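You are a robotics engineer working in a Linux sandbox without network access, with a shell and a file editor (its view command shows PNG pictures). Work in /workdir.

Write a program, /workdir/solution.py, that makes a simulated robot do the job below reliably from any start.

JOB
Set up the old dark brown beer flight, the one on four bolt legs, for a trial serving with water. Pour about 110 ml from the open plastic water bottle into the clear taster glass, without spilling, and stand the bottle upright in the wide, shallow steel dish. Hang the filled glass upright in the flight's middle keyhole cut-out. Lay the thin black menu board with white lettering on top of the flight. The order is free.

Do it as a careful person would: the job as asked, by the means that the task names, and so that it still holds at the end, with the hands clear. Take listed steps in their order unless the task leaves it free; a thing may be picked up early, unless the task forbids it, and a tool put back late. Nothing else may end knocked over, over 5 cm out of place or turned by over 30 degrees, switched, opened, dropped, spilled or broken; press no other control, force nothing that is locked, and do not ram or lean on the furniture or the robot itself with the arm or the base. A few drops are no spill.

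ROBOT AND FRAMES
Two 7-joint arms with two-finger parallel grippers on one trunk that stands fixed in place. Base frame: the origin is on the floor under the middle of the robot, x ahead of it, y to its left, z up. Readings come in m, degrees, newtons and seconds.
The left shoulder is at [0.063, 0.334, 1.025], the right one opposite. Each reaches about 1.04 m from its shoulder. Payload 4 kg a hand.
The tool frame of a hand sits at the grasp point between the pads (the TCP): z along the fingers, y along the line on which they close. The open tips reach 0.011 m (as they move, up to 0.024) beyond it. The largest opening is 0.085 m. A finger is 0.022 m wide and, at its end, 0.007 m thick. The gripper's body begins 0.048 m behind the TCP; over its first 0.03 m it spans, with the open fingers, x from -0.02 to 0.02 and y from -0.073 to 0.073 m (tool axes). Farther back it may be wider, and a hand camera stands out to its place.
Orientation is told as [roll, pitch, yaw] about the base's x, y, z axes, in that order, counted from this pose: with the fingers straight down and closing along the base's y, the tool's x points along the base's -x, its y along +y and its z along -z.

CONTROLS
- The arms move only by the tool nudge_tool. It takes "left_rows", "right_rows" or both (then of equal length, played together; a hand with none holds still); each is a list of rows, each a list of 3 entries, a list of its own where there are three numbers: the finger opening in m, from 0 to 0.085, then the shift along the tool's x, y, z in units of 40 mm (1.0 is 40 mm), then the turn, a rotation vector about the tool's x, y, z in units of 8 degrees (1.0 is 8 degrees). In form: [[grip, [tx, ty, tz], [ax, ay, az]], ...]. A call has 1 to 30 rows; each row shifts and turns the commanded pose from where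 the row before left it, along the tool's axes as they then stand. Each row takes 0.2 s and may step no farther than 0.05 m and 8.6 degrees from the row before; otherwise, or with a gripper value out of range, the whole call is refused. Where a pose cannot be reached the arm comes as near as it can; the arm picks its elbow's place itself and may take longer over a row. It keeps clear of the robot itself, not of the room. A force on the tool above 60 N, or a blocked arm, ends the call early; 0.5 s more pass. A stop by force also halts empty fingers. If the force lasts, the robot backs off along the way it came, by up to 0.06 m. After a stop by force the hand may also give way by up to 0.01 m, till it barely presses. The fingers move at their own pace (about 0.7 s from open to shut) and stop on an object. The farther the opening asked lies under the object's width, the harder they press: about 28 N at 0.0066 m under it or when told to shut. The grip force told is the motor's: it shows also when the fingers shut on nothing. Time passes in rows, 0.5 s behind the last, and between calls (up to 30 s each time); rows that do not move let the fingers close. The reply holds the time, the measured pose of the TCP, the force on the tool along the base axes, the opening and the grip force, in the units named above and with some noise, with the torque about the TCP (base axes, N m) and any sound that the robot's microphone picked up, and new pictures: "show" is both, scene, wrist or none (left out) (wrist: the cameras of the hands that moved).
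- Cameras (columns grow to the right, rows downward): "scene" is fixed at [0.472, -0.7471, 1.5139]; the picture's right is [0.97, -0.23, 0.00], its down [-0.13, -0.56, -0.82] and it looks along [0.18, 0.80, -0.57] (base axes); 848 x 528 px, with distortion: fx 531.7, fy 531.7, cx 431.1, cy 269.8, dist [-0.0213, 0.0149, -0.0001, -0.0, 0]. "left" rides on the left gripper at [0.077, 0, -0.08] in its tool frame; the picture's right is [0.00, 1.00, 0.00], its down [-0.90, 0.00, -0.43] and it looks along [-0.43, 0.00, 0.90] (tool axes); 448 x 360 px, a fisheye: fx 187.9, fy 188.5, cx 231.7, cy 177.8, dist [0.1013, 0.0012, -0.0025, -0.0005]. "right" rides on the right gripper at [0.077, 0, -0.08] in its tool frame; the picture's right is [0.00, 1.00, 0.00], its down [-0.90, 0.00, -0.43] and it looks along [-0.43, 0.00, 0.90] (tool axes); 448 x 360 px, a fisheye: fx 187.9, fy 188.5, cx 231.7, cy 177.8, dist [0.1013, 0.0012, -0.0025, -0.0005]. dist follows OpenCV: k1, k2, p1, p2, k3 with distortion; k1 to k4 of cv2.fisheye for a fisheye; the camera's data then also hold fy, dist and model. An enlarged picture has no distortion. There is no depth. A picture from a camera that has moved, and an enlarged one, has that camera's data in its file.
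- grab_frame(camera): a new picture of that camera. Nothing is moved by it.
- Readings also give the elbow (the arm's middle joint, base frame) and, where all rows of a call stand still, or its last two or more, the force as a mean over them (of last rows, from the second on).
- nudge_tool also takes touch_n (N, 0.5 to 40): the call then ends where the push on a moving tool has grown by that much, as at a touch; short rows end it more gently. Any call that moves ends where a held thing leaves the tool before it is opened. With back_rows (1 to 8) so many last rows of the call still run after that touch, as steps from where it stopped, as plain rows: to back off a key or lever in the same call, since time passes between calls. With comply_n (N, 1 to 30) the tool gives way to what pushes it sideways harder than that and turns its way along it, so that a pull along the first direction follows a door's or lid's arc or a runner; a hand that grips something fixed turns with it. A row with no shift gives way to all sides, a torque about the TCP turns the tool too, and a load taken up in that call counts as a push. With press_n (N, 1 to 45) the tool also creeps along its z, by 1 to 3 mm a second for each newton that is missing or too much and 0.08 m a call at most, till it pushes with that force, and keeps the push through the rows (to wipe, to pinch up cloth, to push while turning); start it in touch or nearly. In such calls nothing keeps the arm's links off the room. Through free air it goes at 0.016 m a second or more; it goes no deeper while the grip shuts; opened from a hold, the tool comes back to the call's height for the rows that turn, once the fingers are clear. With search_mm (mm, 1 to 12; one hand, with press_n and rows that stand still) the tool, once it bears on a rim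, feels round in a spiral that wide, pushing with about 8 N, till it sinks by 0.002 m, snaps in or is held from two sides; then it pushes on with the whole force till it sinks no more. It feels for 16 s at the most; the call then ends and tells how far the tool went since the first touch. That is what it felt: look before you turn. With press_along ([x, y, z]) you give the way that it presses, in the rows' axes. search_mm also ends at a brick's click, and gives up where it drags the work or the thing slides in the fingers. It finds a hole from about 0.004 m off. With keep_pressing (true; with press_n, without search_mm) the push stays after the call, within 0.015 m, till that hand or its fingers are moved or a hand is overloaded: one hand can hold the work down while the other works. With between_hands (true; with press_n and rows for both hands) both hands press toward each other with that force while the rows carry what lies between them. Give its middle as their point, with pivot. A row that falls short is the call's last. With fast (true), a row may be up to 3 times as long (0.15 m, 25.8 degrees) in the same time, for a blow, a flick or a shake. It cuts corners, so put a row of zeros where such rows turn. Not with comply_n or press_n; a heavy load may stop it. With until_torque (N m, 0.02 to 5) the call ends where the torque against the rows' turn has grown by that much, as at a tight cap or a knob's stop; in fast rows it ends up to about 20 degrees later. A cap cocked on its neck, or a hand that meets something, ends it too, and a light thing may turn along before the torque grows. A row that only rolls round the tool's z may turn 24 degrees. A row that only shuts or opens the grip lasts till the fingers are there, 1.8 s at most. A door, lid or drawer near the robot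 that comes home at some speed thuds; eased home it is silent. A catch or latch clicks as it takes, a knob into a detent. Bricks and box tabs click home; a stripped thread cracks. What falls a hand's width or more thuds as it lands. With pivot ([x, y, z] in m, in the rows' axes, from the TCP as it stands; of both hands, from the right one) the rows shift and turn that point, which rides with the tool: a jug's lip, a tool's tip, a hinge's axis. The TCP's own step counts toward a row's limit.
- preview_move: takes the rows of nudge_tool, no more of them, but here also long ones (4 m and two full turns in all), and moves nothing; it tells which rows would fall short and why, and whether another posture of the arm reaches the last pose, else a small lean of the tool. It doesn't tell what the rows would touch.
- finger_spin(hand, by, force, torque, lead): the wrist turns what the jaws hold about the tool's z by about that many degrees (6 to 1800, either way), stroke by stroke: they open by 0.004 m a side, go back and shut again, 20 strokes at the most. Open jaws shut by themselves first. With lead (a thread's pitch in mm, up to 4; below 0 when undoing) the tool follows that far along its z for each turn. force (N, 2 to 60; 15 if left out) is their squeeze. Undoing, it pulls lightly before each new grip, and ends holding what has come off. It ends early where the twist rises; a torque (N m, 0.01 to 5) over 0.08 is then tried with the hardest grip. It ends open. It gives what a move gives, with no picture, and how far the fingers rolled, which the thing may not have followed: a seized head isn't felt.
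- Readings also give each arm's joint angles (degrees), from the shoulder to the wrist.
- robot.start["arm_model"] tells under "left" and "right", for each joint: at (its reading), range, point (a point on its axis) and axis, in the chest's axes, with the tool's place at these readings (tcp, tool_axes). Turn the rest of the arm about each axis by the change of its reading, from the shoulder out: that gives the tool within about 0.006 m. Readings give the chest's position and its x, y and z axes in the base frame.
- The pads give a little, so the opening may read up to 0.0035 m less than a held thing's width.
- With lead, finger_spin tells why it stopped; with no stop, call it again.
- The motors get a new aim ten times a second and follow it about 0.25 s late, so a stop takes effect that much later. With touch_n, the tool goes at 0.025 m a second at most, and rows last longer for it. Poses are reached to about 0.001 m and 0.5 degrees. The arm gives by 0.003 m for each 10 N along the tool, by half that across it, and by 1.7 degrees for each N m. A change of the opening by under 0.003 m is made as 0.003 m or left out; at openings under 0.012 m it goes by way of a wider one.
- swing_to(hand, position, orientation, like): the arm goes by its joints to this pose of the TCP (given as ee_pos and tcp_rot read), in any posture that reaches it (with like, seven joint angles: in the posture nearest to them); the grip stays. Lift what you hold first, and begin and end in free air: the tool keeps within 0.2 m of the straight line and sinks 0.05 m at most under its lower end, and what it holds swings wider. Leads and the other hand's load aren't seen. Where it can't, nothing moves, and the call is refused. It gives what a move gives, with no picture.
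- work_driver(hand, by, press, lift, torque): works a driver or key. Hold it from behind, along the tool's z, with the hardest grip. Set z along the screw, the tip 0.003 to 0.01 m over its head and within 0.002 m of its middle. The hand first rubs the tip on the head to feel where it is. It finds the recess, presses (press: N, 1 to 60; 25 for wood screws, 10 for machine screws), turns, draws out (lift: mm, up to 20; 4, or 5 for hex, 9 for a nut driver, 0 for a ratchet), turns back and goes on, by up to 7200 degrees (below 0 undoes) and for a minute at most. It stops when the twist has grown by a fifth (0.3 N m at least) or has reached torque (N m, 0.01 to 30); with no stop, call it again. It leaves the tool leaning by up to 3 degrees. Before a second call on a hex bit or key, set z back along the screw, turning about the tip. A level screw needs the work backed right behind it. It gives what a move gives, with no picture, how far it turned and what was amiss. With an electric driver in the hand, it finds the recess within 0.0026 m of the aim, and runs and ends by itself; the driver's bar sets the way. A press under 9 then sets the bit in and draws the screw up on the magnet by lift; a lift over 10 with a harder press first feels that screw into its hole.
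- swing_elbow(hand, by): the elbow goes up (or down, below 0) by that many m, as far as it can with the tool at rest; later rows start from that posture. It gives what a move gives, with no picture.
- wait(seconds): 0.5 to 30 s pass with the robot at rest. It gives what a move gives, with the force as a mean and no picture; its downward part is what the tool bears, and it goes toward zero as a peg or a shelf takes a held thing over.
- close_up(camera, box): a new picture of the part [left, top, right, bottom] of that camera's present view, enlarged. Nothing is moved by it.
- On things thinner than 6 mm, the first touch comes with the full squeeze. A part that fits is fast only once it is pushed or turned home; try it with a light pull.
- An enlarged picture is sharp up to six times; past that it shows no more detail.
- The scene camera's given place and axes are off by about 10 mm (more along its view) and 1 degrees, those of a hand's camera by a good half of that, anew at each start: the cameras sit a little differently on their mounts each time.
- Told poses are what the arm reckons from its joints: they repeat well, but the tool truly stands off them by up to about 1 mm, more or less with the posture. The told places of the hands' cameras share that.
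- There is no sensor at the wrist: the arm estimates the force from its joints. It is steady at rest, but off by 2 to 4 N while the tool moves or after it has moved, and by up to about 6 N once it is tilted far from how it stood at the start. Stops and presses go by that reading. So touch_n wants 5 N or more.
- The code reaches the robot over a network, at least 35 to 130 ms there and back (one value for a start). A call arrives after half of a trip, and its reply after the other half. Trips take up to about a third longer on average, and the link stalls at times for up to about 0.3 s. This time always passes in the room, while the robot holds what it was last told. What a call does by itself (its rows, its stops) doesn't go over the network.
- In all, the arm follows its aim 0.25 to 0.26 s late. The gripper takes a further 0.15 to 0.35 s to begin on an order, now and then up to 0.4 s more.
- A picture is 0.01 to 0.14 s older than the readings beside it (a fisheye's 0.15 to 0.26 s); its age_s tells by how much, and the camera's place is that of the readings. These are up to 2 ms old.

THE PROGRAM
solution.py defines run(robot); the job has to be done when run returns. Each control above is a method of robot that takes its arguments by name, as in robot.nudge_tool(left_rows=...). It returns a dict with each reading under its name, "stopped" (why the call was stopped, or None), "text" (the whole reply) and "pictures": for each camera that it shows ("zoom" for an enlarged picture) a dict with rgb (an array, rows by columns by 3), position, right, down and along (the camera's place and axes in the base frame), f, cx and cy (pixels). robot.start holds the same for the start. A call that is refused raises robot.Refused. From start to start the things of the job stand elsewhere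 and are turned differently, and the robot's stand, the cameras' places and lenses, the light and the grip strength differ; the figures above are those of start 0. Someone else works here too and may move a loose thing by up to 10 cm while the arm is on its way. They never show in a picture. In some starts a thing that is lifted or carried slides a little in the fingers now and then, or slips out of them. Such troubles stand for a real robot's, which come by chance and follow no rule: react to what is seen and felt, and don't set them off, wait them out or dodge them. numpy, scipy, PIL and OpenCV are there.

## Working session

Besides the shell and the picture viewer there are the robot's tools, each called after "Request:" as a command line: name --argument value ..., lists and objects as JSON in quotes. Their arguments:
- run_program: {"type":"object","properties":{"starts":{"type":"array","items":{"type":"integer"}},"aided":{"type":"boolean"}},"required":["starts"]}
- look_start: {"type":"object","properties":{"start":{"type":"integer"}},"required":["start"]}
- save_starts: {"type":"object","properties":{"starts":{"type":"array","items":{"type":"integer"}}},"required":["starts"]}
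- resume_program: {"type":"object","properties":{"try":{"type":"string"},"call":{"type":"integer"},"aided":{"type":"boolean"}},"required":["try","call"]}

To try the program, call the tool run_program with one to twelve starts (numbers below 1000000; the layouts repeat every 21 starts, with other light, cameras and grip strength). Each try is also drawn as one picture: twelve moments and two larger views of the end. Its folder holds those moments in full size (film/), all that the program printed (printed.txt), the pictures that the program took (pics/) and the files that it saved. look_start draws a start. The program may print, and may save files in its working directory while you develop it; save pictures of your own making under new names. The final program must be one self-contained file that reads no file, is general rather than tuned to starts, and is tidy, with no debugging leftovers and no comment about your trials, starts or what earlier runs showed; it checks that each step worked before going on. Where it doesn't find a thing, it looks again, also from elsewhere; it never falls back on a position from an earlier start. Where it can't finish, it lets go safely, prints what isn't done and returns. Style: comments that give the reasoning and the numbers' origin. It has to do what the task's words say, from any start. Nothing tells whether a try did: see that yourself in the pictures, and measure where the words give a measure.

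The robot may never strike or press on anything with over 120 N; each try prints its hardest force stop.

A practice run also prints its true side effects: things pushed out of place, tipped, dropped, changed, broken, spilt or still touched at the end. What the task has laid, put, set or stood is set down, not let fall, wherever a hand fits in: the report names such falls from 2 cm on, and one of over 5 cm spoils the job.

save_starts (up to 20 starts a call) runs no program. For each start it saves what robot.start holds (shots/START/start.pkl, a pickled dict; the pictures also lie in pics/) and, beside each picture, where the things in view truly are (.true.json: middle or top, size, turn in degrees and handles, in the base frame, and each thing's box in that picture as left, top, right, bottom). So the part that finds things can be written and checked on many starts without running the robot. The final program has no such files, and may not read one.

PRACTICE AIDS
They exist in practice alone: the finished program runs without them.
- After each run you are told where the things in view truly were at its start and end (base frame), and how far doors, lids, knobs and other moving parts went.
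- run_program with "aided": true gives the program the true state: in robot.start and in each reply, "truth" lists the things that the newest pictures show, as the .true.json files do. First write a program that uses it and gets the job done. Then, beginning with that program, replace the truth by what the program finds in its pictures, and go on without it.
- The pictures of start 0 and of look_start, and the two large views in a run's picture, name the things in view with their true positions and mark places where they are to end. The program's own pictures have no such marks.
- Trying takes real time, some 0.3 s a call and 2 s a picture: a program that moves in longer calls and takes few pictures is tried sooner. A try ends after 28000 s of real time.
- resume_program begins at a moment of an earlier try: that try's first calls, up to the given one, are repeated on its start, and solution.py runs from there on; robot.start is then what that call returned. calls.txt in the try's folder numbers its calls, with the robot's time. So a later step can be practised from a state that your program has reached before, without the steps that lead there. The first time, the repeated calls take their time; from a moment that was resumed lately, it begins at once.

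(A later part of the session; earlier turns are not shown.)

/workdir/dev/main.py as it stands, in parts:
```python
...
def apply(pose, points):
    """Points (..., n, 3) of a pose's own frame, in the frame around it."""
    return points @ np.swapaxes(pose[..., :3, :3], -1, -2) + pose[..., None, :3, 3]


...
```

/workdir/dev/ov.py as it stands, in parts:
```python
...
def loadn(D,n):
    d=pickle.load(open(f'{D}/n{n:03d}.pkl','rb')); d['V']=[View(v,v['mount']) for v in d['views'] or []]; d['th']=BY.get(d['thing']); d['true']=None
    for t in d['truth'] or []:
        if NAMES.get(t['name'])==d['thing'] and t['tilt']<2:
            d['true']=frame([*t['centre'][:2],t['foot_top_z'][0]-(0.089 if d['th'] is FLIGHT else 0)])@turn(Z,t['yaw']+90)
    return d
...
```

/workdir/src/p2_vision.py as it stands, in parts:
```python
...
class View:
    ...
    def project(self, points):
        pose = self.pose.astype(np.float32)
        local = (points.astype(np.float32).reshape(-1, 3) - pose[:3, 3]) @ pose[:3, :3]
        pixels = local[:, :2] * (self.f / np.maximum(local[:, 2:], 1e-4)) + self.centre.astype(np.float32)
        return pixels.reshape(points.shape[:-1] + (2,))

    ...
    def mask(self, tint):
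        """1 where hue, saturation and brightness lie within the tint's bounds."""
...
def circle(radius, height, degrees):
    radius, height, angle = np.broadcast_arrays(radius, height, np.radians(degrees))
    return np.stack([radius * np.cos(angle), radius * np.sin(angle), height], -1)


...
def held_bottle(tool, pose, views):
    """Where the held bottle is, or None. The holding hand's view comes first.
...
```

```bash
cd /workdir; sed -n 1,330p src/p4_job.py
```

```text
# --------------------------------------------------------------------------
# The water in the glass
# --------------------------------------------------------------------------

class Gauge:
    """Reads the water's height on the glass's inner wall against a picture from before the pour."""

    HEIGHTS = np.arange(0.008, 0.1, 0.0004)

    def __init__(self, pose, view):
        facing = azimuth_of(place(view.pose) - place(pose))
        around = facing + np.r_[-60:61:2, 120:241:2]  # the near wall, then the far one
        radius = np.interp(self.HEIGHTS, *np.transpose(GLASS.bore))
        self.wall = place(pose) + circle(radius[:, None], self.HEIGHTS[:, None], around)
        self.before = self.unrolled(view)

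    def unrolled(self, view):
        return view.sample(view.log, view.project(self.wall)).mean(2)

    @staticmethod
    def volume(height):
        """Millilitres in the bore, a cut-off cone, up to a height."""
        floor, a = GLASS.bore[0]
        b = np.interp(height, *np.transpose(GLASS.bore))
        return 1e6 * np.pi / 3 * max(height - floor, 0) * (a * a + a * b + b * b)

    def read(self, view):
        """Millilitres, or None if no waterline shows.

        The surface looks darker than the water under it, so the unrolled wall has a level
        step at its height. The median along the wall drops the stream, splashes and glints.
        """
        steps = gaussian_filter(self.unrolled(view) - self.before, (2, 1), order=(1, 0))
        near, far = (np.median(half, 1) for half in np.split(steps, 2, 1))
        line = -near + 0.5 * abs(far)
        note('gauge %.1f near %.4f far %.4f' % (self.volume(self.HEIGHTS[line.argmax()]), -near[line.argmax()], far[line.argmax()]))
        return self.volume(self.HEIGHTS[line.argmax()]) if line.max() > 0.008 else None


# --------------------------------------------------------------------------
# The job
# --------------------------------------------------------------------------

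PORTION = 110      # ml
HOVER = 0.31       # m over the bench: a swing may sink 0.05, and the bottle stands 0.213 tall
BENCH_FRONT = 0.4  # m: the bench begins at or before this x
OFFCUT = 0.02      # m: the height of the wood that the menu board lies on
DISH_FLOOR = 0.015
SEAT = frame((FLIGHT.keyhole_x, 0, 0.046))  # the glass in the flight's frame, its taper bearing in the keyhole
THINGS = FLIGHT, DISH, BOTTLE, BOARD, GLASS  # in the order of finding: the glass is the faintest
LET_GO = {GLASS: OPEN, BOTTLE: OPEN, BOARD: 0.062}  # the opening that frees each thing
LEAST_MATCH = {GLASS: 0.35, BOTTLE: 0.3, DISH: 0.5, BOARD: 0.8, FLIGHT: 0.4}

# The left hand's poses for the first look (position, azimuth, pitch); the right one's are mirrored.
SURVEY = [((0.45, 0.22, 1.22), 20, 72), ((0.65, 0.13, 1.2), -10, 70),
          ((0.53, 0.14, 1.2), -50, 48), ((0.47, 0.14, 1.19), -5, 48)]
PARKED = (0.42, 0.34, 1.22), 0, 65

# The furniture around the flight, in its frame: (x from, to), (y from, to), (foot, top).
FURNITURE = [((-0.135, 0.22), (0.275, 0.42), (0.25, 0.36)),   # work light
             ((-0.09, 0.09), (-0.67, -0.335), (0, 0.125)),    # oak flight
             ((0.155, 0.45), (-0.3, 0.23), (0, 0.17)),        # toolbox
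             ((0.065, 0.1), (-0.33, 0.25), (0, 0.04)),        # rail
             ((0.2, 0.5), (0.3, 0.4), (0, 0.8))]              # side panel

# Tilt of the bottle and height of its lip over the glass's rim. The lip comes down as fast
# as the bottle's foot swings clear of the glass and the bench. By the bottle's shape, water
# up to its shoulder starts to run at 73 degrees, and every degree more gives about 20 ml.
POUR_PATH = [(0, 0.26), (20, 0.245), (45, 0.17), (60, 0.09), (70, 0.045), (77, 0.025), (95, 0.025)]
READY = 70


class Job:
    def __init__(self, robot):
        self.readings = dict(robot.start)
        self.mounts = np.zeros((2, 6))
        self.left = Arm(robot, "left", self.readings, self.mounts[0])
        self.right = Arm(robot, "right", self.readings, self.mounts[1])
        self.bench = None
        self.at = {}        # where each thing was last seen standing
        self.lost = set()   # things that have to be searched for
        self.furniture, self.offcut = [], []
        self.water = 0.0
        self.retries = 0    # of the present step

    def other(self, arm):
        return self.right if arm is self.left else self.left

    def choose(self, cost, what):
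        """The number of the cheapest candidate. Retries shuffle the near ties, so as to try other ways."""
        note('%s: %d of %d, cost %.1f' % (what, np.isfinite(cost).sum(), len(cost), cost.min()))
        if not np.isfinite(cost.min()):
            raise Trouble(f"there is no clear way to {what}")
        return int((cost + self.retries * np.random.default_rng(self.retries).random(len(cost))).argmin())

    def thing_blocks(self, without=()):
        blocks = []
        for thing, pose in self.at.items():
            if thing in without or thing in (self.left.thing, self.right.thing):
                continue
            if thing is BOTTLE:  # its body, and its neck
                blocks += [block(pose, (0, 0), 0, 0.16, 0.032), block(pose, (0, 0), 0, thing.height, 0.023)]
            elif isinstance(thing, Round):
                blocks.append(block(pose, (0, 0), 0, thing.height, thing.half[0]))
            else:
                blocks.append(block(pose, thing.half, 0, thing.height))
        return blocks

    def room(self, without=()):
        """All that stands in the room."""
        bench = block(frame(self.bench * Z), (0.4, 1), -0.5, 0, middle=(0.7, 0))
        return np.array([bench] + self.furniture + ([] if BOARD in without else self.offcut) + self.thing_blocks(without))

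    def blocks(self, arm, without=()):
        """All that the arm has to keep clear of."""
        return np.r_[self.room(without), self.other(arm).blocks()]

    def hovering(self, tools):
        return raised(tools, np.maximum(self.bench + HOVER - place(tools)[..., 2], 0))

    # ---- finding things

    def levels(self, thing):
        """The heights at which a thing's foot can rest, that of the last sighting first."""
        heights = {BOARD: (OFFCUT, 0, FLIGHT.height), BOTTLE: (0, DISH_FLOOR), GLASS: (0, place(SEAT)[2])}
        last = place(self.at[thing])[2] if thing in self.at else self.bench + OFFCUT * (thing is BOARD)
        return sorted(self.bench + np.array(heights.get(thing, [0])), key=lambda level: abs(level - last))

    def is_over(self, pose, support, spot, reach):
        return support in self.at and np.linalg.norm((place(pose) - place(self.at[support] @ spot))[:2]) < reach

    def plausible(self, thing, pose):
        """The bottle stands higher only in the dish, and the glass only in its keyhole."""
        higher = place(pose)[2] > self.bench + 0.008
        if thing is BOTTLE:
            return higher == self.is_over(pose, DISH, frame(), DISH.half[0])
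        if thing is GLASS and higher:
            return self.is_over(pose, FLIGHT, SEAT, 0.015)
        if thing is GLASS:  # keyholes, the bottle and the dish are round too, but it cannot stand inside them
            centre = np.r_[place(pose) + 0.03 * Z, 0.01]
            return clearance(centre[None, None], self.room(without=(GLASS, BOARD))).min() > 0
        return True

    def detect(self, thing, views, corner=(0.32, -0.48), opposite=(0.97, 0.42)):
        """Notes where the views show the thing, if they do."""
        for level in self.levels(thing):
            found = search(thing, views, corner, opposite, level, lambda pose: self.plausible(thing, pose))
            note('detect %s at %.3f: %.2f / %.2f' % (thing.name, level, found[0][1] if found else 0, max([0] + [s for p, s in found if gap(p, found[0][0])[0] > 0.006])), thing=thing, pose=found[0][0] if found else None, views=views)
            if found and found[0][1] > LEAST_MATCH[thing]:
                break
        else:
            self.lost.add(thing)
            return False
        pose = found[0][0]
        if thing is BOARD:  # it may lie on anything; its length in the picture tells its height
            pose = refine(thing, pose, views, [0, 1, 2, 5], steps=(0.001, 0.0004))[0]
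            if abs(level - self.bench - OFFCUT) < 0.005:
                self.offcut = [block(pose, (0.02, 0.1), -OFFCUT, 0)]
        if thing is FLIGHT and not self.furniture:
            self.furniture = [block(pose, (np.ptp(x) / 2, np.ptp(y) / 2), *z, middle=(np.mean(x), np.mean(y)))
                              for x, y, z in FURNITURE]
        self.at[thing] = pose
        self.lost.discard(thing)
        return True

    def survey(self):
        """Both hands look over the bench from above everything on it; on a retry from farther back."""
        arms = self.left, self.right
        views = [arm.look((100, 80, 364, 300)) for arm in arms]
        for number, ((x, y, z), azimuth, pitch) in enumerate(SURVEY):
            for arm in arms:
                goal = aimed((x - 0.015 * self.retries, arm.sign * y, z), arm.sign * azimuth, pitch)
                if number == 0:  # elbow up and camera ahead, which leaves the wrist room to roll
                    arm.swing(goal, (10, 0, 0, 80, 10, 85, -45))
                else:
                    arm.go(goal)
            views += [arm.look((100, 20, 364, 240)) for arm in arms]
        self.bench = calibrate(views, self.mounts)
        note('bench %.4f' % self.bench, mounts=self.mounts)
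        for thing in THINGS:
            self.detect(thing, views)

    def lookouts(self, thing):
        """Tool poses high over the bench from which the camera has the thing in view, and their costs."""
        middle = place(self.at[thing])[:2] if thing in self.at else (0.62, 0)
        azimuth, pitch, back = combinations(range(-120, 121, 20), (30, 45, 60), (0.1, 0.18, 0.26))
        tools = aimed(np.r_[middle, self.bench + HOVER] - circle(back, 0, azimuth), azimuth, pitch)
        sight = apply(inverse(tools @ self.left.camera), np.array([[*middle, self.bench + thing.height]]))[:, 0]
        # The fingers fill the picture's lower part, so the thing is best 10 degrees above its middle.
        above = np.degrees(np.arctan2(-sight[:, 1], sight[:, 2]))
        return tools, ((above - 10) / 12) ** 2 + 3 * back

    def find(self, thing):
        """Looks for a lost thing with a free hand, from above and from several sides."""
        arm = self.left if self.left.thing is None else self.right
        self.park(self.other(arm))
        self.withdraw(arm)
        tools, cost = self.lookouts(thing)
        views = []
        for _ in range(4):
            joints, swing = arm.rate_swing(tools, self.blocks(arm))
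            best = self.choose(cost + swing, f"look for the {thing.name}")
            arm.swing(tools[best], joints[best])
            views.append(arm.look())
            cost = cost + 6 * (gap(tools, tools[best])[0] < 0.15)
            if len(views) > 1 and self.detect(thing, views):
                return
        raise Trouble(f"the {thing.name} does not show from any side")

    def look_again(self, thing, arm):
        """Takes a fresh look at a thing. If it is no longer where it was, the step starts over."""
        before = self.at[thing]
        # Someone may have moved it by 0.1 m, so if the close look fails a wide one follows.
        for margin in (0.025, 0.13):
            view = arm.look(arm.box_around(thing, before, margin))
            if self.detect(thing, [view], place(before)[:2] - margin, place(before)[:2] + margin):
                break
        else:
            raise Trouble(f"the {thing.name} is no longer where it was")
        if isinstance(thing, Round):
            self.at[thing] = frame(place(self.at[thing]), before[:3, :3])
        distance, angle = gap(before, self.at[thing])
        if distance > 0.01 or min(angle, 180 - angle) > 6:
            raise Trouble(f"the {thing.name} is {distance:.3f} m from where it was")
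        if angle > 90:  # the board looks the same after half a turn
            self.at[thing] = self.at[thing] @ turn(Z, 180)

    # ---- taking and putting

    def withdraw(self, arm):
        """Takes a hand up to where it can swing: back along its fingers, then up and, if far out, inward."""
        if place(arm.aim)[2] > self.bench + HOVER - 0.005:
            return
        back, inward = combinations((0, 0.04, 0.08, 0.12) if arm.thing is None else (0,), (0, 0.07, 0.14))
        away = backed(arm.aim, back)
        up = self.hovering(away)
        up[:, :3, 3] -= circle(inward, 0, azimuth_of(place(arm.aim) - arm.points[0]))
        cost = arm.rate_route([(up, arm.body(), self.blocks(arm))], 10 * (back + inward), away)[0]
        # With something close all round, the way the hand came is the safest.
        best = cost.argmin() if np.isfinite(cost.min()) else np.lexsort((inward, -back))[0]
        arm.go(away[best], up[best])

    def park(self, arm):
        """Puts an empty hand out of the other one's way, with a step aside first if the swing needs it."""
        position, azimuth, pitch = PARKED
        goal = aimed(np.multiply(position, (1, arm.sign, 1)), azimuth, pitch)
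        if arm.thing is not None or gap(arm.aim, goal)[0] < 0.01:
            return
        self.withdraw(arm)
        shifts = combinations((0, -0.1, 0.1), arm.sign * np.array([0, 0.1, 0.2]), (0, 0.08)).T
        asides, blocks = frame(shifts) @ arm.aim, self.blocks(arm)
        cost, ((_, postures),) = arm.rate_route([(asides, arm.body(), blocks)], 10 * np.linalg.norm(shifts, axis=1))
        joints, swing = arm.rate_swing(np.broadcast_to(goal, asides.shape), blocks, postures[-1])
        best = self.choose(cost + swing, "park the hand")
        if best:
            arm.go(asides[best])
        arm.swing(goal, joints[best])

    def take(self, arm, thing, grips, cost, stops, opening, width):
        """Picks a thing up by the best of the grips (tool poses in its frame).

        The hand stops at the given distances to look again, and the fingers have to end
        about the given width apart.
        """
        self.park(self.other(arm))
        self.withdraw(arm)
        tools, hand = self.at[thing] @ grips, hand_spheres(opening)
        near = backed(tools, stops[0])
        hover = self.hovering(near)
        everything, others = self.blocks(arm), self.blocks(arm, without=(thing,))
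        joints, swing = arm.rate_swing(hover, everything)
        legs = [(near, hand, everything), (backed(tools, 0.005), hand, others), (raised(tools, 0.1), hand, others)]
        best = self.choose(arm.rate_route(legs, cost + swing, hover, joints)[0], f"take the {thing.name}")
        note('grip az %.0f pitch %.0f joints %s' % (azimuth_of(tools[best][:3, 2]), lean_of(tools[best]) - 90, joints[best].round()))
        arm.swing(hover[best], joints[best])
        arm.opening = opening
        for back in stops:
            arm.go(backed(self.at[thing] @ grips[best], back))
            self.look_again(thing, arm)
        arm.go(self.at[thing] @ grips[best], pace=(0.015, 4))
        arm.set_opening(width - 0.015)  # from 0.0066 m under the width on, the grip is the hardest
        note('width %.4f force %.1f' % (arm.width, self.readings[arm.side + '_grasp_force']))
        if abs(arm.width - width) > 0.006:
            arm.set_opening(opening)
            self.lost.add(thing)
            raise Trouble(f"the fingers did not close on the {thing.name}")
        arm.thing, arm.grip = thing, grips[best]
        arm.go(raised(arm.aim, 0.03), pace=(0.008, 4))
        self.check_grip(arm)

    def check_grip(self, arm, watcher=None):
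        """Makes sure that the thing is still held; with both cameras, also measures how it has slid."""
        thing, pose = arm.thing, arm.pose @ inverse(arm.grip)
        if not arm.holding:
            raise Trouble(f"the {thing.name} has slipped out of the fingers")
        if watcher is None or thing is BOARD:  # the board has 5 mm of pad under it, so it holds or it drops
            return
        views = [hand.look(hand.box_around(thing, pose, 0.012)) for hand in (arm, watcher)]
        grip, score = fit_in_hand(thing, arm.pose, arm.grip, views)
        change = inverse(grip) @ arm.grip
        note('in hand %s score %.2f shift %s turn %.1f width %.4f' % (thing.name, score, (place(change) * 1000).round(1), np.degrees(rotation_vector(change[:3, :3])[1]), arm.width), thing=thing, pose=arm.pose @ inverse(grip), views=views, tool=arm.pose, grip=arm.grip)
        distance, angle = gap(grip, arm.grip)
        if score > 0.2 and (distance > 0.002 or angle > 2.5):  # less is within the fit's own error
            arm.grip = grip

    def post_watcher(self, arm, cost, tracks, busy, spots, spot_cost, target, points):
        """Picks one of the arm's routes, and sends the free hand to watch a target from the best spot.

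        The spot has to be clear of the whole route, and see the target's points while the
        arm is on the legs that busy names. Gives the route's number.
        """
        watcher = self.other(arm)
        self.withdraw(watcher)
        hover, blocks = self.hovering(spots), self.blocks(watcher)
        joints, swing = watcher.rate_swing(hover, blocks)
        self.choose(swing, f"watch the {target.name}")
        spot_cost, ((_, postures),) = watcher.rate_route([(spots, watcher.body(), blocks)], spot_cost + swing, hover, joints)
        watchers = np.concatenate([carried(spots, watcher.body()), watcher.link_spheres(postures[-1])], 1)
        eyes = place(spots @ watcher.camera)[:, None, None]
        lines = eyes + np.linspace(0.2, 1.2, 11)[:, None] * (apply(self.at[target], points)[:, None] - eyes)
        lines = np.concatenate([lines, np.full(lines.shape[:3] + (1,), 0.008)], 3)
        hidden = clearance(lines[:, :, :8], self.room(without=(target,))).min(2) < 0
        totals = np.full((len(cost), len(spots)), np.inf)
        for route in np.argsort(cost)[:min(10, np.isfinite(cost).sum())]:
            swept = [arm.blocks(ways[::-2, route], postures[::-2, route]) for ways, postures in tracks]
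            working = [arm.blocks(ways[-1:, route], postures[-1:, route]) for ways, postures in tracks[busy]]
            covered = hidden | (clearance(lines, np.concatenate(working)).min(2) < 0)
            room = clearance(watchers, np.concatenate(swept)) - 0.01
```

```bash
cd /workdir; sed -n 330,630p src/p4_job.py
```

```text
            room = clearance(watchers, np.concatenate(swept)) - 0.01
            totals[route] = cost[route] + spot_cost + crowding(room) + 12 * covered.mean(1)
        route, spot = np.unravel_index(self.choose(totals.ravel(), f"watch the {target.name}"), totals.shape)
        note('route cost %.1f; watch az %.0f pitch %.0f at %s cost %.1f' % (cost[route], azimuth_of(spots[spot][:3, 2]), lean_of(spots[spot]) - 90, place(spots[spot]).round(2), spot_cost[spot]))
        watcher.swing(hover[spot], joints[spot])
        watcher.go(spots[spot])
        self.look_again(target, watcher)
        return route

    def carry(self, arm, spots, cost, over, leave):
        """Brings the held thing to a height over the best of the spots (poses of the thing).

        Gives that spot's number, and the tracks from there down and away again.
        """
        self.park(self.other(arm))
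        spot, level, swerve = combinations(range(len(spots)), (0.07, 0.145, 0.25), (0, -0.12, 0.12))
        spot = spot.astype(int)
        goals, heights = spots[spot] @ arm.grip, place(spots[spot])[:, 2] - self.bench
        height = place(arm.aim @ inverse(arm.grip))[2] - self.bench
        start = raised(arm.aim, np.maximum(level - height, 0))
        end = raised(goals, np.maximum(level - heights, over))
        middle = blend(start, end, [0.5])[0]
        middle[:, :3, 3] += circle(swerve, 0, azimuth_of(place(end) - place(start)) + 90)
        body, blocks = arm.body(), self.blocks(arm)
        legs = [(way, body, blocks) for way in (start, middle, end, raised(goals, over))]
        legs += [(raised(way, 0.008), hand_spheres(LET_GO[arm.thing]), blocks) for way in (goals, backed(goals, leave))]
        cost, tracks = arm.rate_route(legs, cost[spot] + 12 * level + 15 * abs(swerve))
        best = self.choose(cost, f"put the {arm.thing.name} down")
        note('put spot %d level %.2f swerve %.2f az %.0f lean %.0f' % (spot[best], level[best], swerve[best], azimuth_of(goals[best][:3, 2]), lean_of(spots[spot[best]])))
        arm.go(start[best], *([middle[best]] if swerve[best] else []), end[best], raised(goals[best], over))
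        return spot[best], [(ways[:, [best]], postures[:, [best]]) for ways, postures in tracks[3:]]

    def lower(self, arm, spot, sink, leave):
        """Lowers the thing till it touches or has gone sink past the spot, opens, and backs away."""
        goal, height = spot @ arm.grip, 0.016
        arm.go(raised(goal, height), pace=(0.008, 3))
        for _ in range(2):  # the force reading drifts by 4 N, so an early touch has to come twice
            # At 1.5 mm a row the stop, which acts 0.25 s late, lets the push grow by 6 N more at most.
            heights = np.linspace(height, -sink, 2 + int((height + sink) / 0.0015))[1:]
            touched = arm.follow(raised(goal, heights), touch_n=7)
            height = place(arm.pose)[2] - place(goal)[2]
            note('down: %s short %.4f joints %s' % (bool(touched), height, arm.joints))
            if height < 0.006:
                break
        self.check_grip(arm)
        self.release(arm)
        arm.go(backed(arm.aim, leave), pace=(0.015, 4))

    def release(self, arm):
        """Opens the hand, and takes what it held to stand right under it till a look tells better."""
        thing, pose = arm.thing, arm.pose @ inverse(arm.grip)
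        x, y, z = place(pose)
        level = max([self.bench] + [level for level in self.levels(thing) if level < z + 0.01])
        self.at[thing] = frame((x, y, level)) @ turn(Z, azimuth_of(pose[:3, 0]))
        arm.thing = arm.grip = None
        arm.set_opening(LET_GO[thing])

    def put(self, arm, support, spots, cost, over, sink, leave):
        """Sets the held thing down at the best of the spots (its poses in the support's frame).

        The holding hand's camera is half blind, so the other hand looks at the support and
        the thing before it goes down.
        """
        thing, watcher = arm.thing, self.other(arm)
        best, tracks = self.carry(arm, self.at[support] @ spots, cost, over, leave)
        edge = circle(1, 0, np.arange(0, 360, 45)) * [*support.half, 0] + support.height * Z
        self.post_watcher(arm, np.zeros(1), tracks, slice(1), *self.lookouts(support), support, edge)
        self.check_grip(arm, watcher)
        spot = self.at[support] @ spots[best]
        arm.go(*raised(spot @ arm.grip, [over, 0.016]), pace=(0.008, 3))
        self.check_grip(arm, watcher)
        self.lower(arm, spot, sink, leave)
        self.look_again(thing, arm)
        self.park(watcher)

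    def put_aside(self, arm):
        """Sets a thing that could not be placed down again where it was taken, or near there."""
        x, y, twist = combinations((0, -0.08, -0.16), (0, 0.08, -0.08), (0, 30, -30))
        spots = frame(np.c_[x, y, 0 * x]) @ self.at[arm.thing] @ turn(Z, twist)
        spots[np.hypot(x, y) > 0, 2, 3] = self.bench
        cost = np.where(place(spots)[:, 0] > BENCH_FRONT + 0.06, 30 * np.hypot(x, y) + abs(twist) / 30, np.inf)
        best, _ = self.carry(arm, spots, cost, over=0.03, leave=0.06)
        self.lower(arm, spots[best], sink=0.005, leave=0.06)

    # ---- the menu board

    def board_is_laid(self):
        """It lies level on the flight and leaves the middle keyhole free."""
        x, y, z = apply(inverse(self.at[FLIGHT]) @ self.at[BOARD], BOARD.rim[:, 0]).T
        clear = np.hypot(x - FLIGHT.keyhole_x, y).min() > FLIGHT.keyhole_radius + 0.003
        return clear and abs(z - FLIGHT.height).max() < 0.008 and x.max() < 0.09 and abs(y).max() < 0.15

    def lay_board(self):
        """Pinches the board by its long edges and lays it on the strip behind the keyholes."""
        arm, width = self.left, 2 * BOARD.half[0]
        if arm.thing is None:
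            if self.board_is_laid():
                return
            # The hand leans along the board, which keeps its camera over it and its wrist low.
            side, lean, offset = combinations((1, -1), (0, 12, 25), (0, 0.03))
            under = np.clip(place(self.at[BOARD])[2] - self.bench - 0.001, -0.0003, 0.005)
            reach = fingertip(width) * np.cos(np.radians(lean)) + 0.011 * np.sin(np.radians(lean))
            grips = aimed(np.c_[0 * side, side * offset, reach - under], -90 * side, 90 - lean)
            cost = abs(lean - 25) / 10 + (offset == 0) if under > 0.004 else lean + (offset > 0)
            self.take(arm, BOARD, grips, cost, stops=(0.12, 0.05), opening=width + 0.024, width=width)
        # To reach far, the hand has to tip forward. Then the near finger comes down on the
        # flight first, and the board settles from there: by 0.02 m at 30 degrees.
        half_turn, tip = combinations((0, 180), range(0, 33, 4))
        spots = frame(0.034 * X) @ turn(Y, -tip) @ turn(Z, half_turn)
        fingers = carried(spots @ arm.grip, hand_spheres(width))
        lowest = np.minimum((fingers[..., 2] - fingers[..., 3]).min(1), apply(spots, BOARD.rim[:, 0])[..., 2].min(1))
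        spots = raised(spots, FLIGHT.height + 0.001 - lowest)
        self.put(arm, FLIGHT, spots, tip / 3, over=0.025, sink=0, leave=0.04)
        if not self.board_is_laid():
            raise Trouble("the menu board does not lie where it should")

    # ---- the bottle

    def take_bottle(self):
        # The pads lie just under the shoulder, high enough to pass over the flights beside it.
        azimuth, pitch, height = combinations(range(-45, 91, 7), (20, 30), (0.105, 0.122))
        grips = frame(axes=self.at[BOTTLE][:3, :3].T) @ aimed(np.outer(height, Z), azimuth, pitch)
        cost = (pitch - 20) / 5 + (height - 0.105) * 40 + (azimuth / 60) ** 2
        self.take(self.right, BOTTLE, grips, cost, stops=(0.16, 0.1, 0.06), opening=OPEN, width=0.062)

    def pouring(self, tilt, heading, hand):
        """The tool's pose with the bottle tilted toward a heading; hand is the fingers' azimuth from it.

        The lip stays 8 mm short of the glass's middle, as the stream curves forward.
        """
        grip = self.right.grip
        lip = frame((-0.008, 0, GLASS.height + np.interp(tilt, *np.transpose(POUR_PATH))))
        bottle = lip @ turn(Y, tilt) @ frame((-0.011, 0, -BOTTLE.height))
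        spin = turn(Z, hand - azimuth_of(np.cross(Z, grip[:3, 1])))
        return frame(place(self.at[GLASS])) @ turn(Z, heading) @ bottle @ spin @ grip

    def pour(self):
        """The right hand pours into the glass where it stands, and the left one watches the level."""
        arm, watcher = self.right, self.left
        if self.water > PORTION - 8:
            return
        if arm.thing is None:
            self.take_bottle()
        # The bottle tips mostly by a roll of the wrist, so the pads bear its weight by their shape.
        heading, hand = combinations(range(-180, 180, 15), (-85, -70, -55, 55, 70, 85))
        route = [self.pouring(tilt, heading, hand) for tilt, _ in POUR_PATH]
        lifted = raised(arm.aim, place(route[0][0])[2] - place(arm.aim)[2])
        body, room = arm.body(), self.room()
        cost, tracks = arm.rate_route([(way, body, room) for way in [lifted] + route], 2.0 * (abs(hand) < 60))
        self.choose(cost, "pour")
        # From 0.2 m away and 30 degrees above, the whole waterline shows under the rim.
        azimuth, back, height = combinations(range(-150, 91, 15), (0.15, 0.19), (0.1, 0.14))
        spots = aimed(place(self.at[GLASS]) + circle(-back, height, azimuth), azimuth, 20)
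        wall = circle(0.018, np.array([[0.03], [0.07]]), np.arange(0, 360, 90)).reshape(-1, 3)
        best = self.post_watcher(arm, cost, tracks, slice(-3, None), spots, 20 * (height + back - 0.25), GLASS, wall)
        way = heading[best], hand[best]
        note('pour heading %.0f hand %.0f' % way)
        arm.go(lifted, self.pouring(0, *way))
        try:
            for start, end in ((0, 45), (45, READY), (READY, READY)):
                self.check_grip(arm, watcher)
                self.look_again(GLASS, watcher)
                self.tip(way, start, end)
            self.dose(way)
        finally:
            if arm.holding:
                self.tip(way, lean_of(arm.aim @ inverse(arm.grip)), 0)

    def tip(self, way, start, end):
        """Tilts the bottle along the pouring path, easing in and out at 3 degrees a row at most."""
        shares = np.linspace(0, 1, 2 + int(abs(end - start) / 2))[1:]
        self.right.go(self.pouring(start, *way))
        self.right.trace([self.pouring(tilt, *way) for tilt in start + (end - start) * shares ** 2 * (3 - 2 * shares)])

    def dose(self, way):
        """Tilts on in small steps while the left hand's camera reads the level."""
        arm, watcher = self.right, self.left
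        box = watcher.box_around(GLASS, self.at[GLASS], 0.004)
        gauge = Gauge(self.at[GLASS], watcher.look(box))
        tilt, already = READY, self.water

        def measure():
            view = watcher.look(box)
            volume = gauge.read(view)
            self.water = self.water if volume is None else volume
            note('t %.2f tilt %.2f real %.2f water %.1f match %.2f' % (self.readings['t'], tilt, lean_of(arm.pose @ inverse(arm.grip)), self.water, match(GLASS, self.at[GLASS][None], [view])[0]), thing=GLASS, pose=self.at[GLASS], views=[view])
            return self.readings["t"], self.water

        for _ in range(4):
            record = [measure()]
            while True:
                record.append(measure())
                # The water sloshes by about 3 ml, so a line is laid through the last readings.
                times, volumes = np.transpose(record[-4:])
                flow, water = np.polyfit(times - times[-1], volumes, 1) if len(times) > 2 else (0, volumes[-1])
                # From a picture to the end of the stream 0.5 s pass, and the next picture is 0.8 s away.
                if water + (0.5 + 0.4) * flow > PORTION:
                    break
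                if tilt >= POUR_PATH[-1][0]:
                    raise Trouble("the bottle runs dry")
                # The stream is let thin out toward the end: at 4 ml/s a late stop adds little.
                wanted = np.clip((PORTION - water) / 4, 4, 12)
                tilt += 1.0 if self.water < already + 2 else 0.5 if flow < 0.8 * wanted else 0
                arm.trace([self.pouring(tilt, *way)])
            arm.trace([self.pouring(tilt - back, *way) for back in (4, 7)])
            arm.call("wait", seconds=2)
            measure()
            if self.water > PORTION - 5:
                return
            tilt -= 1
            self.tip(way, tilt - 6, tilt)

    def bottle_is_in_dish(self):
        return self.is_over(self.at[BOTTLE], DISH, frame(), 0.035)

    def stand_bottle(self):
        arm = self.right
        if arm.thing is None:
            if self.bottle_is_in_dish():
                return
            self.take_bottle()
        azimuth = np.arange(-45, 136, 10)
        spots = frame(DISH_FLOOR * Z) @ turn(Z, azimuth - azimuth_of(arm.grip[:3, 2]))
        cost = abs(azimuth - azimuth_of(arm.aim[:3, 2])) / 90
        self.put(arm, DISH, spots, cost, over=0.065, sink=0.005, leave=0.08)
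        if not self.bottle_is_in_dish():
            raise Trouble("the bottle does not stand in the dish")

    # ---- the glass

    def glass_is_hung(self):
        return np.linalg.norm(place(self.at[GLASS]) - place(self.at[FLIGHT] @ SEAT)) < 0.008

    def hang_glass(self):
        """Holds the glass just under its rim and lowers it into the keyhole from above."""
        arm, sunk = self.left, FLIGHT.height - place(SEAT)[2]
        if arm.thing is None:
            if self.glass_is_hung():
                return
            azimuth, pitch = combinations(range(-120, 76, 10), (25, 35, 45))
            # As low as it can be with the fingertips 4 mm over the plank when the glass hangs.
            below = 0.011 * np.cos(np.radians(pitch)) + fingertip(0.064) * np.sin(np.radians(pitch))
            grips = frame(axes=self.at[GLASS][:3, :3].T) @ aimed(np.outer(sunk + 0.004 + below, Z), azimuth, pitch)
            cost = abs(pitch - 30) / 10 + ((azimuth + 20) / 70) ** 2
            self.take(arm, GLASS, grips, cost, stops=(0.12, 0.06), opening=OPEN, width=0.063)
        azimuth = np.arange(-80, 41, 10)
        spots = SEAT @ turn(Z, azimuth - azimuth_of(arm.grip[:3, 2]))
        cost = abs(azimuth - azimuth_of(arm.aim[:3, 2])) / 90
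        self.put(arm, FLIGHT, spots, cost, over=sunk + 0.03, sink=0, leave=0.08)
        if not self.glass_is_hung():
            raise Trouble("the glass does not hang in the middle keyhole")

    # ---- the whole

    def recover(self):
        """After a trouble: notices what has slipped out, and looks for what is lost."""
        for arm in (self.left, self.right):
            if arm.thing is not None and not arm.holding:
                self.lost.add(arm.thing)
                self.release(arm)
        for thing in THINGS:
            if thing in self.lost:
                self.find(thing)

    def attempt(self, step, what):
        """Each step begins from what is held and seen, so after a trouble it can simply be run again."""
        for self.retries in range(6):
            try:
                self.recover()
                step()
                return True
            except Trouble as trouble:
                print(f"Trouble while trying to {what}: {trouble}.")
        return False

    def free_hands(self):
        for arm in (self.left, self.right):
            if arm.holding:
                self.put_aside(arm)
        for arm in (self.left, self.right):
            self.withdraw(arm)

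    def run(self):
        """The board goes first, while the flight is bare and no water can be spilt."""
        steps = [(self.lay_board, "lay the menu board on the flight"), (self.pour, "pour the water"),
                 (self.stand_bottle, "stand the bottle in the dish"), (self.hang_glass, "hang the glass")]
        undone = []
        surveyed = self.attempt(self.survey, "look over the bench")
        for step, what in steps:
            if not (surveyed and self.attempt(step, what)):
                undone.append(what)
            if surveyed and (undone or step == self.hang_glass):
                self.attempt(self.free_hands, "free the hands")
        print("Not done: " + "; ".join(undone) + "." if undone else f"Done, with {self.water:.0f} ml in the glass.")


def run(robot):
    Job(robot).run()
```

```bash
cd /workdir; ls dev runs 2>/dev/null | head -100; cat dev/wrap.py dev/ds.py dev/lg.sh dev/ov.py dev/t15.py dev/inh.py dev/t8.py; df -h /workdir | tail -1
```

```text
dev:
__pycache__
cal0.py
ds.py
inh.py
kin.py
lg.sh
lib0.py
m.py
main.py
ov.py
plan_test.py
t1.py
t10.py
t11.py
t12.py
t13.py
t14.py
t15.py
t2.py
t3.py
t4.py
t5.py
t6.py
t7.py
t8.py
t9.py
wrap.py

runs:
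003_start0
004_start0
005_start0
006_start0
007_start0
008_start1
008_start10
008_start12
008_start15
008_start16
008_start18
008_start25
008_start6
008_start8
008_start9
009_start0
010_start0
011_start0
012_start0
013_start0
014_start0
015_start0
016_start1
016_start2
016_start3
017_start17
017_start4
017_start7
017_start9
# development wrapper: logs notes, saves views, compares with the truth
import sys,pickle,traceback,time
import numpy as np, cv2
import main
from main import *
NAMES={'water bottle':'bottle','taster glass':'glass','steel parts dish':'dish','menu board':'menu board','old beer flight':'flight'}
def run(robot,hook=None):
    log=open('log.txt','w'); job=Job(robot); n=[0]; truth={}; calls=[0]
    np.set_printoptions(precision=4,suppress=True,linewidth=170)
    pickle.dump(robot.start,open('start.pkl','wb'))
    def note(text,**d):
        if d.get('views'):
            n[0]+=1; th=d['thing']
            pickle.dump(dict(text=text,thing=th.name,pose=d['pose'],tool=d.get('tool'),grip=d.get('grip'),truth=job.readings.get('truth'),at={k.name:v for k,v in job.at.items()},bench=job.bench,
               views=[dict(rgb=v.rgb,f=v.f,cx=v.centre[0],cy=v.centre[1],position=place(v.told),right=v.told[:3,0],down=v.told[:3,1],along=v.told[:3,2],mount=v.mount.copy()) for v in d['views']] if len(d['views'])<6 or th is FLIGHT else None),open('n%03d.pkl'%n[0],'wb'))
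            text='[%d] '%n[0]+text
            if d['pose'] is not None and not text.split('] ')[1].startswith('t '):
                text+=' pos %s'%place(d['pose']).round(4)
                for t in job.readings.get('truth') or []:
                    if NAMES.get(t['name'])==th.name:
                        text+=' err %s tilt %s'%(((apply(d['pose'],np.array([[0,0,t['size'][2]/2 if th is not FLIGHT else .099]]))[0]-t['centre'])*1000).round(1),t['tilt'])
        log.write('c%d %.1f %s\n'%(calls[0],job.readings['t'],text)); log.flush()
    main.note=note
    oc=Arm.call
    def call(self,control,**a):
        calls[0]+=1; r=oc(self,control,**a)
        if r.get('stopped'): note('STOPPED %s: %s'%(control,r['stopped']))
        if 'sound' in r.get('text','').lower() or 'heard' in r.get('text','').lower(): note('SOUND '+r['text'][-200:])
        return r
    Arm.call=call
    og=Job.check_grip
    def cg(self,arm,w=None):
        for t in job.readings.get('truth') or []:
            if NAMES.get(t['name'])==arm.thing.name and w is None: note('grip check width %.4f'%arm.width)
        return og(self,arm,w)
    Job.check_grip=cg
    import builtins
    def pr(*a): note(' '.join(map(str,a))); builtins.print(*a)
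    main.print=pr
    if hook: hook(job)
    else: job.run()
    note('end cpu %.0f'%time.process_time())
import sys,glob,pickle,json,importlib.util,numpy as np,cv2,time
src=''.join(open(f).read() for f in sorted(glob.glob('/workdir/src/p*.py')))
open('/workdir/dev/main.py','w').write(src)
from main import *
np.set_printoptions(precision=4,suppress=True,linewidth=170)
NAMES={'water bottle':'bottle','taster glass':'glass','steel parts dish':'dish','menu board':'menu board','old beer flight':'flight'}
def truth_of(n):
    T={}
    for f in glob.glob(f'/workdir/shots/{n}/pics/*.true.json'):
        for t in json.load(open(f))['things']:
            if t['name'] in NAMES: T[NAMES[t['name']]]=frame([*t['centre'][:2],0.88 if t['name']=='menu board' else 0.86])@turn(Z,t['yaw']+90 if t['name'] in('menu board','old beer flight') else 0)
    return T
def load(D):
    mounts=np.zeros((2,6)); V=[]
    for i,h in enumerate(('left','right')):
        for f in sorted(glob.glob(D+f'/sv_{h}*.pkl')): V.append(View(pickle.load(open(f,'rb')),mounts[i]))
    return V,mounts
def draw(view,items,s=2):
    im=cv2.resize(view.rgb[:,:,::-1],None,fx=s,fy=s,interpolation=cv2.INTER_CUBIC)
    for th,pose in items:
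        o=th.outline(place(inverse(pose)@view.pose)[None])[0]
        for q in view.project(apply(pose,o.mean(1))):
            if abs(q).max()<3000: cv2.circle(im,tuple(int(x) for x in np.round((q+.5)*s*16-8)),16,(0,0,255),-1,cv2.LINE_AA,4)
    return im
DS=sorted(glob.glob('/workdir/runs/008_start*'))

#!/bin/bash
# short log of a run
for d in "$@"; do echo "== $d"; grep -v -E "gauge|\] t |watch the|park the|swing (left|right)|grip check|STOPPED nudge_tool: stopped in row [0-9]+ \((left|right) hand\): the force on the tool changed by as much" /workdir/runs/$d/log.txt | sed -E 's/ pos \[[^]]*\]//; s/joints \[.*//; s/ +/ /g' | cut -c1-170; grep -E "\] t " /workdir/runs/$d/log.txt | awk '$11>0{printf "%s/%s ", $7+0,$11}'; echo; done
# overlay: ov.py run cols [t] numbers...   (t: draw the true pose too)
from ds import *
BY={t.name:t for t in THINGS}
def loadn(D,n):
    d=pickle.load(open(f'{D}/n{n:03d}.pkl','rb')); d['V']=[View(v,v['mount']) for v in d['views'] or []]; d['th']=BY.get(d['thing']); d['true']=None
    for t in d['truth'] or []:
        if NAMES.get(t['name'])==d['thing'] and t['tilt']<2:
            d['true']=frame([*t['centre'][:2],t['foot_top_z'][0]-(0.089 if d['th'] is FLIGHT else 0)])@turn(Z,t['yaw']+90)
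    return d
if __name__=='__main__':
    D='../runs/'+sys.argv[1]; cols=int(sys.argv[2]); ims=[]; tr=sys.argv[3]=='t'
    for n in map(int,sys.argv[3+tr:]):
        d=loadn(D,n)
        for v in d['V']:
            p=d['true'] if tr and d['true'] is not None else d['pose']
            im=draw(v,[(d['th'],p)] if p is not None else [],s=2); s=min(1900//cols,896)/896; im=cv2.resize(im,None,fx=s,fy=s,interpolation=cv2.INTER_AREA)
            cv2.putText(im,str(n),(5,20),0,.7,(0,255,255),2); ims.append(im)
    while len(ims)%cols: ims.append(ims[0]*0)
    cv2.imwrite('../pics/a.png',np.vstack([np.hstack(ims[i:i+cols]) for i in range(0,len(ims),cols)]))
from ov import *
import main
msg=[]; main.note=lambda t,**d: msg.append(t)
for D in sys.argv[1:]:
    print(D); g0={}
    for f in sorted(glob.glob(f'../runs/{D}/n*.pkl')):
        d=pickle.load(open(f,'rb'))
        if d['tool'] is None or d['thing']=='menu board': continue
        d=loadn('../runs/'+D,int(f[-7:-4])); th=d['th']; g=g0.setdefault(th,d['grip'])
        t0=time.time(); p=(held_bottle if th is BOTTLE else held_glass)(d['tool'],d['tool']@inverse(g),d['V'])
        for t in d['truth'] or []:
            if NAMES.get(t['name'])==d['thing']:
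                c=np.array([[0,0,th.height/2]]); T=inverse(d['tool'])
                if p is None: print('none',msg[-1]); continue
                tr=apply(T,np.array([t['centre']]))[0]*1000; fit=apply(T@p,c)[0]*1000
                print('  ',f[-7:-4],d['thing'],'true',tr.round(1),'err',(fit-tr).round(1),'tilt',t['tilt'],'lean %.1f'%lean_of(p),'top',(apply(T@p,2*c)[0]*1000).round(1),msg[-1],'%.1fs'%(time.time()-t0))
from ov import *
for D in sys.argv[1:]:
    print(D)
    for f in sorted(glob.glob(f'../runs/{D}/n*.pkl')):
        d=pickle.load(open(f,'rb'))
        if d['tool'] is None: continue
        th=BY[d['thing']]
        for t in d['truth'] or []:
            if NAMES.get(t['name'])==d['thing']:
                c=np.array([[0,0,th.height/2]]); T=inverse(d['tool'])
                tr=apply(T,np.array([t['centre']]))[0]*1000; fit=apply(T@d['pose'],c)[0]*1000; old=apply(inverse(d['grip']),c)[0]*1000
                print('  ',f[-7:-4],d['thing'],'true',tr.round(1),'tilt',t['tilt'],'| fit',fit.round(1),'lean %.1f'%lean_of(d['pose']),'| before',old.round(1),d['text'].split('score ')[1][:4],d['text'][-6:])
from ds import *
for D in DS[:int(sys.argv[1])]:
    n=int(D.split('start')[1]); V,m=load(D); m[:]=np.load(D+'/mounts.npy'); T=truth_of(n)
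    s=str(n)
    for th in THINGS:
        t=time.time(); F=search(th,V,(0.33,-0.45),(0.95,0.4),0.88 if th is BOARD else 0.86)
        e=[np.linalg.norm(place(p)-place(T[th.name])) for p,sc in F]
        bad=[(sc,place(p)[:2]) for (p,sc),x in zip(F,e) if x>0.006]
        s+=' | %s %.1fs e%.1f %.2f/%.2f'%(th.name[:4],time.time()-t,e[0]*1000,F[0][1],bad[0][0] if bad else 0)
    print(s)
/dev/vda        252G  2.7G   79G   4% /
```

```bash
cd /workdir/dev; python3 t15.py 016_start1 016_start2 016_start3 017_start7 017_start9 017_start17 017_start4 2>&1 | cut -c1-190
```

```text
016_start1
   016 bottle true [-14.2  -0.6   5.5] err [0.3 0.6 0.5] tilt 0 lean 0.2 top [ 86.2   0.  -30.4] ring 1.00 0.1s
   018 bottle true [-16.2  -0.4   9.6] err [0.9 0.9 2.7] tilt 2 lean 2.8 top [ 82.7   0.5 -29.4] ring 0.94 0.1s
   020 bottle true [-16.4  -0.9   9.1] err [-7.5  2.   7.1] tilt 45 lean 45.7 top [ 77.9   1.1 -15. ] ring 0.95 0.1s
   022 bottle true [-16.   -0.9   9.5] err [-7.9  2.1  5.8] tilt 70 lean 70.9 top [ 78.5   1.2 -14.1] ring 0.96 0.1s
   060 bottle true [-16.5  -0.8   8.8] err [-1.5 -0.2  3.4] tilt 3 lean 1.9 top [ 78.5  -1.  -32.8] ring 1.00 0.1s
   061 bottle true [-15.7  -0.9   9.5] err [-5.3  0.4  4.2] tilt 0 lean 2.6 top [ 76.6  -0.5 -28.8] ring 0.98 0.1s
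016_start2
   016 bottle true [ 2.3  1.6 -0.4] err [ 1.3 -1.1  1.2] tilt 1 lean 0.6 top [104.    0.5 -34.8] ring 1.00 0.1s
   018 bottle true [ 1.6  1.2 -0.1] err [ 2.2 -1.3  1.2] tilt 1 lean 0.1 top [103.9  -0.  -35.3] ring 1.00 0.1s
   020 bottle true [ 1.2  1.3 -0.4] err [ 1.5 -0.9  0.2] tilt 45 lean 45.5 top [103.6   0.4 -34. ] ring 1.00 0.1s
   022 bottle true [ 0.5  0.9 -0. ] err [ 2.2 -0.7  0.8] tilt 70 lean 69.9 top [103.4   0.2 -33.9] ring 1.00 0.1s
   058 bottle true [1.3 0.1 0.2] err [2.  0.4 0. ] tilt 1 lean 1.5 top [104.3   0.5 -33.6] ring 1.00 0.1s
   059 bottle true [1.7 1.4 0.6] err [ 1.6 -0.6 -0.2] tilt 0 lean 0.8 top [104.3   0.8 -33.5] ring 1.00 0.1s
   063 glass true [-25.9  -0.1  19.6] err [ 0.4  0.5 -2.6] tilt 1 lean 2.1 top [ 16.4   0.4 -14.7] glass score 0.63 0.2s
   065 glass true [-26.8   0.5  19. ] err [-0.6  1.1 -0.4] tilt 0 lean 0.6 top [ 15.9   1.6 -11.1] glass score 0.64 0.3s
   066 glass true [-26.8   0.1  19.7] err [0.5 1.3 0.5] tilt 4 lean 5.8 top [ 15.6   1.4 -11.5] glass score 0.60 0.3s
016_start3
   016 bottle true [-0.5 -0.1  0.7] err [4.9 2.5 5.3] tilt 1 lean 1.5 top [103.5   2.4 -33. ] ring 1.00 0.1s
   018 bottle true [1.6 0.1 1.4] err [0.4 2.3 1.2] tilt 0 lean 1.6 top [102.9   2.4 -31.2] ring 1.00 0.1s
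   020 bottle true [0.8 0.4 2. ] err [0.8 1.8 0.6] tilt 45 lean 45.4 top [102.6   2.2 -31.3] ring 1.00 0.1s
   022 bottle true [0.8 0.8 1.7] err [1.3 1.5 4.3] tilt 70 lean 70.2 top [101.9   2.3 -31.3] ring 1.00 0.1s
   055 bottle true [ 1.6 -0.1  1.5] err [1.1 2.6 1.4] tilt 0 lean 1.1 top [103.4   2.5 -31.8] ring 0.99 0.1s
   056 bottle true [ 1.1 -0.1  1.9] err [0.4 2.5 1.4] tilt 0 lean 2.1 top [102.8   2.4 -29.6] ring 1.00 0.1s
   060 glass true [-27.5  -0.1  21.8] err [-0.2  0.5 -2.1] tilt 0 lean 0.5 top [ 15.1   0.4 -10.8] glass score 0.75 0.2s
   062 glass true [-27.5   0.5  21.2] err [ 0.2  0.1 -1.4] tilt 0 lean 1.4 top [ 14.9   0.6 -11.4] glass score 0.65 0.4s
   063 glass true [-28.2  -0.4  21.6] err [ 0.8  1.  -1.6] tilt 1 lean 0.3 top [ 15.    0.6 -10.9] glass score 0.58 0.5s
017_start7
   014 bottle true [-15.8  -0.2   5.5] err [-0.8  0.5  3.9] tilt 1 lean 2.5 top [ 81.8   0.3 -31.4] ring 1.00 0.1s
   016 bottle true [-15.6  -0.1   5.9] err [-3.3 -0.2 -0.2] tilt 45 lean 45.5 top [ 81.8  -0.3 -29. ] ring 1.00 0.1s
   018 bottle true [-16.    0.1   6.1] err [-3.9  0.5 -0.3] tilt 70 lean 70.3 top [ 81.4   0.6 -27.1] ring 1.00 0.1s
   052 bottle true [-16.5  -0.4   9.7] err [-2.6  0.7  0.2] tilt 3 lean 2.2 top [ 79.4   0.3 -30.8] ring 1.00 0.1s
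   053 bottle true [-16.2   0.3   9.7] err [-3.3  0.1  0.4] tilt 0 lean 1.0 top [ 78.9   0.4 -30.7] ring 1.00 0.1s
   058 glass true [-19.5   0.2   9.5] err [-1.7  2.2 -0.4] tilt 1 lean 0.2 top [ 21.6   2.4 -21.3] glass score 0.55 0.4s
   059 glass true [-20.5   1.    9.6] err [ 2.3 -0.   0.8] tilt 1 lean 1.8 top [ 23.7   1.  -21.2] glass score 0.67 0.4s
017_start9
   014 bottle true [-16.7  -0.5   0.9] err [ 0.1 -0.6  3.1] tilt 0 lean 0.6 top [ 83.2  -1.2 -33.3] ring 0.95 0.1s
   016 bottle true [-18.   -0.1   1.2] err [-0.6 -1.2  1.3] tilt 45 lean 45.0 top [ 81.8  -1.2 -33.1] ring 0.99 0.1s
   018 bottle true [-17.1   0.    0.7] err [-1.9 -0.4  3. ] tilt 70 lean 69.8 top [ 81.1  -0.4 -32.7] ring 0.94 0.1s
   053 bottle true [-26.3  -0.4   2.6] err [-0.2 -1.   1.1] tilt 3 lean 2.3 top [ 71.9  -1.4 -37.1] ring 0.91 0.1s
   054 bottle true [-26.6   0.    3.6] err [-0.  -1.5 -1. ] tilt 1 lean 0.2 top [ 72.1  -1.5 -37.3] ring 0.92 0.1s
   061 glass true [-26.8   0.8  19.9] err [-0.1 -0.8 -0.6] tilt 1 lean 0.8 top [ 15.6   0.  -11.5] glass score 0.56 0.5s
   062 glass true [-27.2   0.9  19.8] err [ 0.2 -0.9 -0.4] tilt 0 lean 0.4 top [ 15.7  -0.  -11.2] glass score 0.58 0.4s
017_start17
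   014 bottle true [-15.1   0.4   6.3] err [-2.  -0.6  1. ] tilt 0 lean 2.0 top [ 84.3  -0.2 -25.6] ring 1.00 0.1s
   016 bottle true [-14.5   0.4   5.5] err [-1.  -0.2  4. ] tilt 45 lean 44.9 top [ 84.5   0.2 -26.9] ring 1.00 0.1s
   018 bottle true [-14.9  -0.1   5.6] err [-0.6  0.9  6.7] tilt 70 lean 69.5 top [ 84.    0.8 -25.9] ring 1.00 0.1s
   052 bottle true [-14.8   0.2   5.5] err [-1.5 -0.6  2.7] tilt 3 lean 3.4 top [ 84.   -0.4 -27.4] ring 1.00 0.1s
   053 bottle true [-15.5   0.4   5.5] err [-1.1 -1.2  2.6] tilt 1 lean 0.0 top [ 83.8  -0.9 -27.5] ring 1.00 0.1s
   060 glass true [-27.6  -1.5  20.8] err [ 0.3  1.9 -0.5] tilt 0 lean 1.4 top [ 14.8   0.4 -11. ] glass score 0.54 0.4s
   061 glass true [-27.8  -0.8  20.7] err [-0.4  1.4  0.6] tilt 0 lean 0.3 top [14.8  0.6 -8.7] glass score 0.47 0.4s
017_start4
   014 bottle true [-17.1  -0.1   9.2] err [-3.4  1.6  3.1] tilt 2 lean 0.0 top [ 79.6   1.5 -24.1] ring 1.00 0.1s
   016 bottle true [-16.8   0.2   9.3] err [-3.7  0.6  5.8] tilt 42 lean 42.1 top [ 79.6   0.8 -21.3] ring 1.00 0.1s
   018 bottle true [-17.4  -0.5   9.4] err [-4.1  0.8  5.3] tilt 67 lean 67.9 top [ 79.5   0.2 -19.1] ring 1.00 0.1s
   051 bottle true [-17.   -0.9  10. ] err [-2.8  2.2  1.1] tilt 0 lean 1.8 top [ 80.3   1.3 -25.3] ring 0.96 0.1s
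   052 bottle true [-16.7   0.    9.3] err [-4.   1.1  3.2] tilt 0 lean 2.1 top [ 79.3   1.1 -23.9] ring 1.00 0.1s
```

```bash
cd /workdir/dev; cat > t16.py <<'E'
from ov import *
items=[('016_start1',16),('016_start1',20),('016_start1',22),('017_start4',18),('016_start2',22),('017_start17',18)]
ims=[]
for D,n in items:
    d=loadn('../runs/'+D,n); v=d['V'][0]
    g=d['grip']; p=held_bottle(d['tool'],d['tool']@inverse(g),d['V'])
    im=cv2.resize(v.rgb[:,:,::-1],None,fx=2,fy=2,interpolation=cv2.INTER_CUBIC)
    m=cv2.resize(v.mask(BOTTLE.tint),None,fx=2,fy=2,interpolation=cv2.INTER_NEAREST)
    cs,_=cv2.findContours(m.astype(np.uint8),cv2.RETR_LIST,cv2.CHAIN_APPROX_NONE); cv2.drawContours(im,cs,-1,(0,255,0),1)
    for r,z in ((.0157,.2015),(.0157,.197),(.012,.2125)):
        for q in v.project(apply(p,circle(r,z,np.arange(0,360,12)))):
            if abs(q).max()<3000: cv2.circle(im,tuple(int(x) for x in np.round((q+.5)*2*16-8)),20,(0,0,255),-1,cv2.LINE_AA,4)
    print(im.shape, v.f)
    ims.append(cv2.resize(im,(630,506)))
cv2.imwrite('../pics/a.png',np.vstack([np.hstack(ims[:3]),np.hstack(ims[3:])]))
E
python3 t16.py
```

```text
(896, 896, 3) 104.4
(896, 896, 3) 104.4
(896, 896, 3) 104.4
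(896, 896, 3) 104.4
(896, 896, 3) 104.4
(896, 896, 3) 104.4
```

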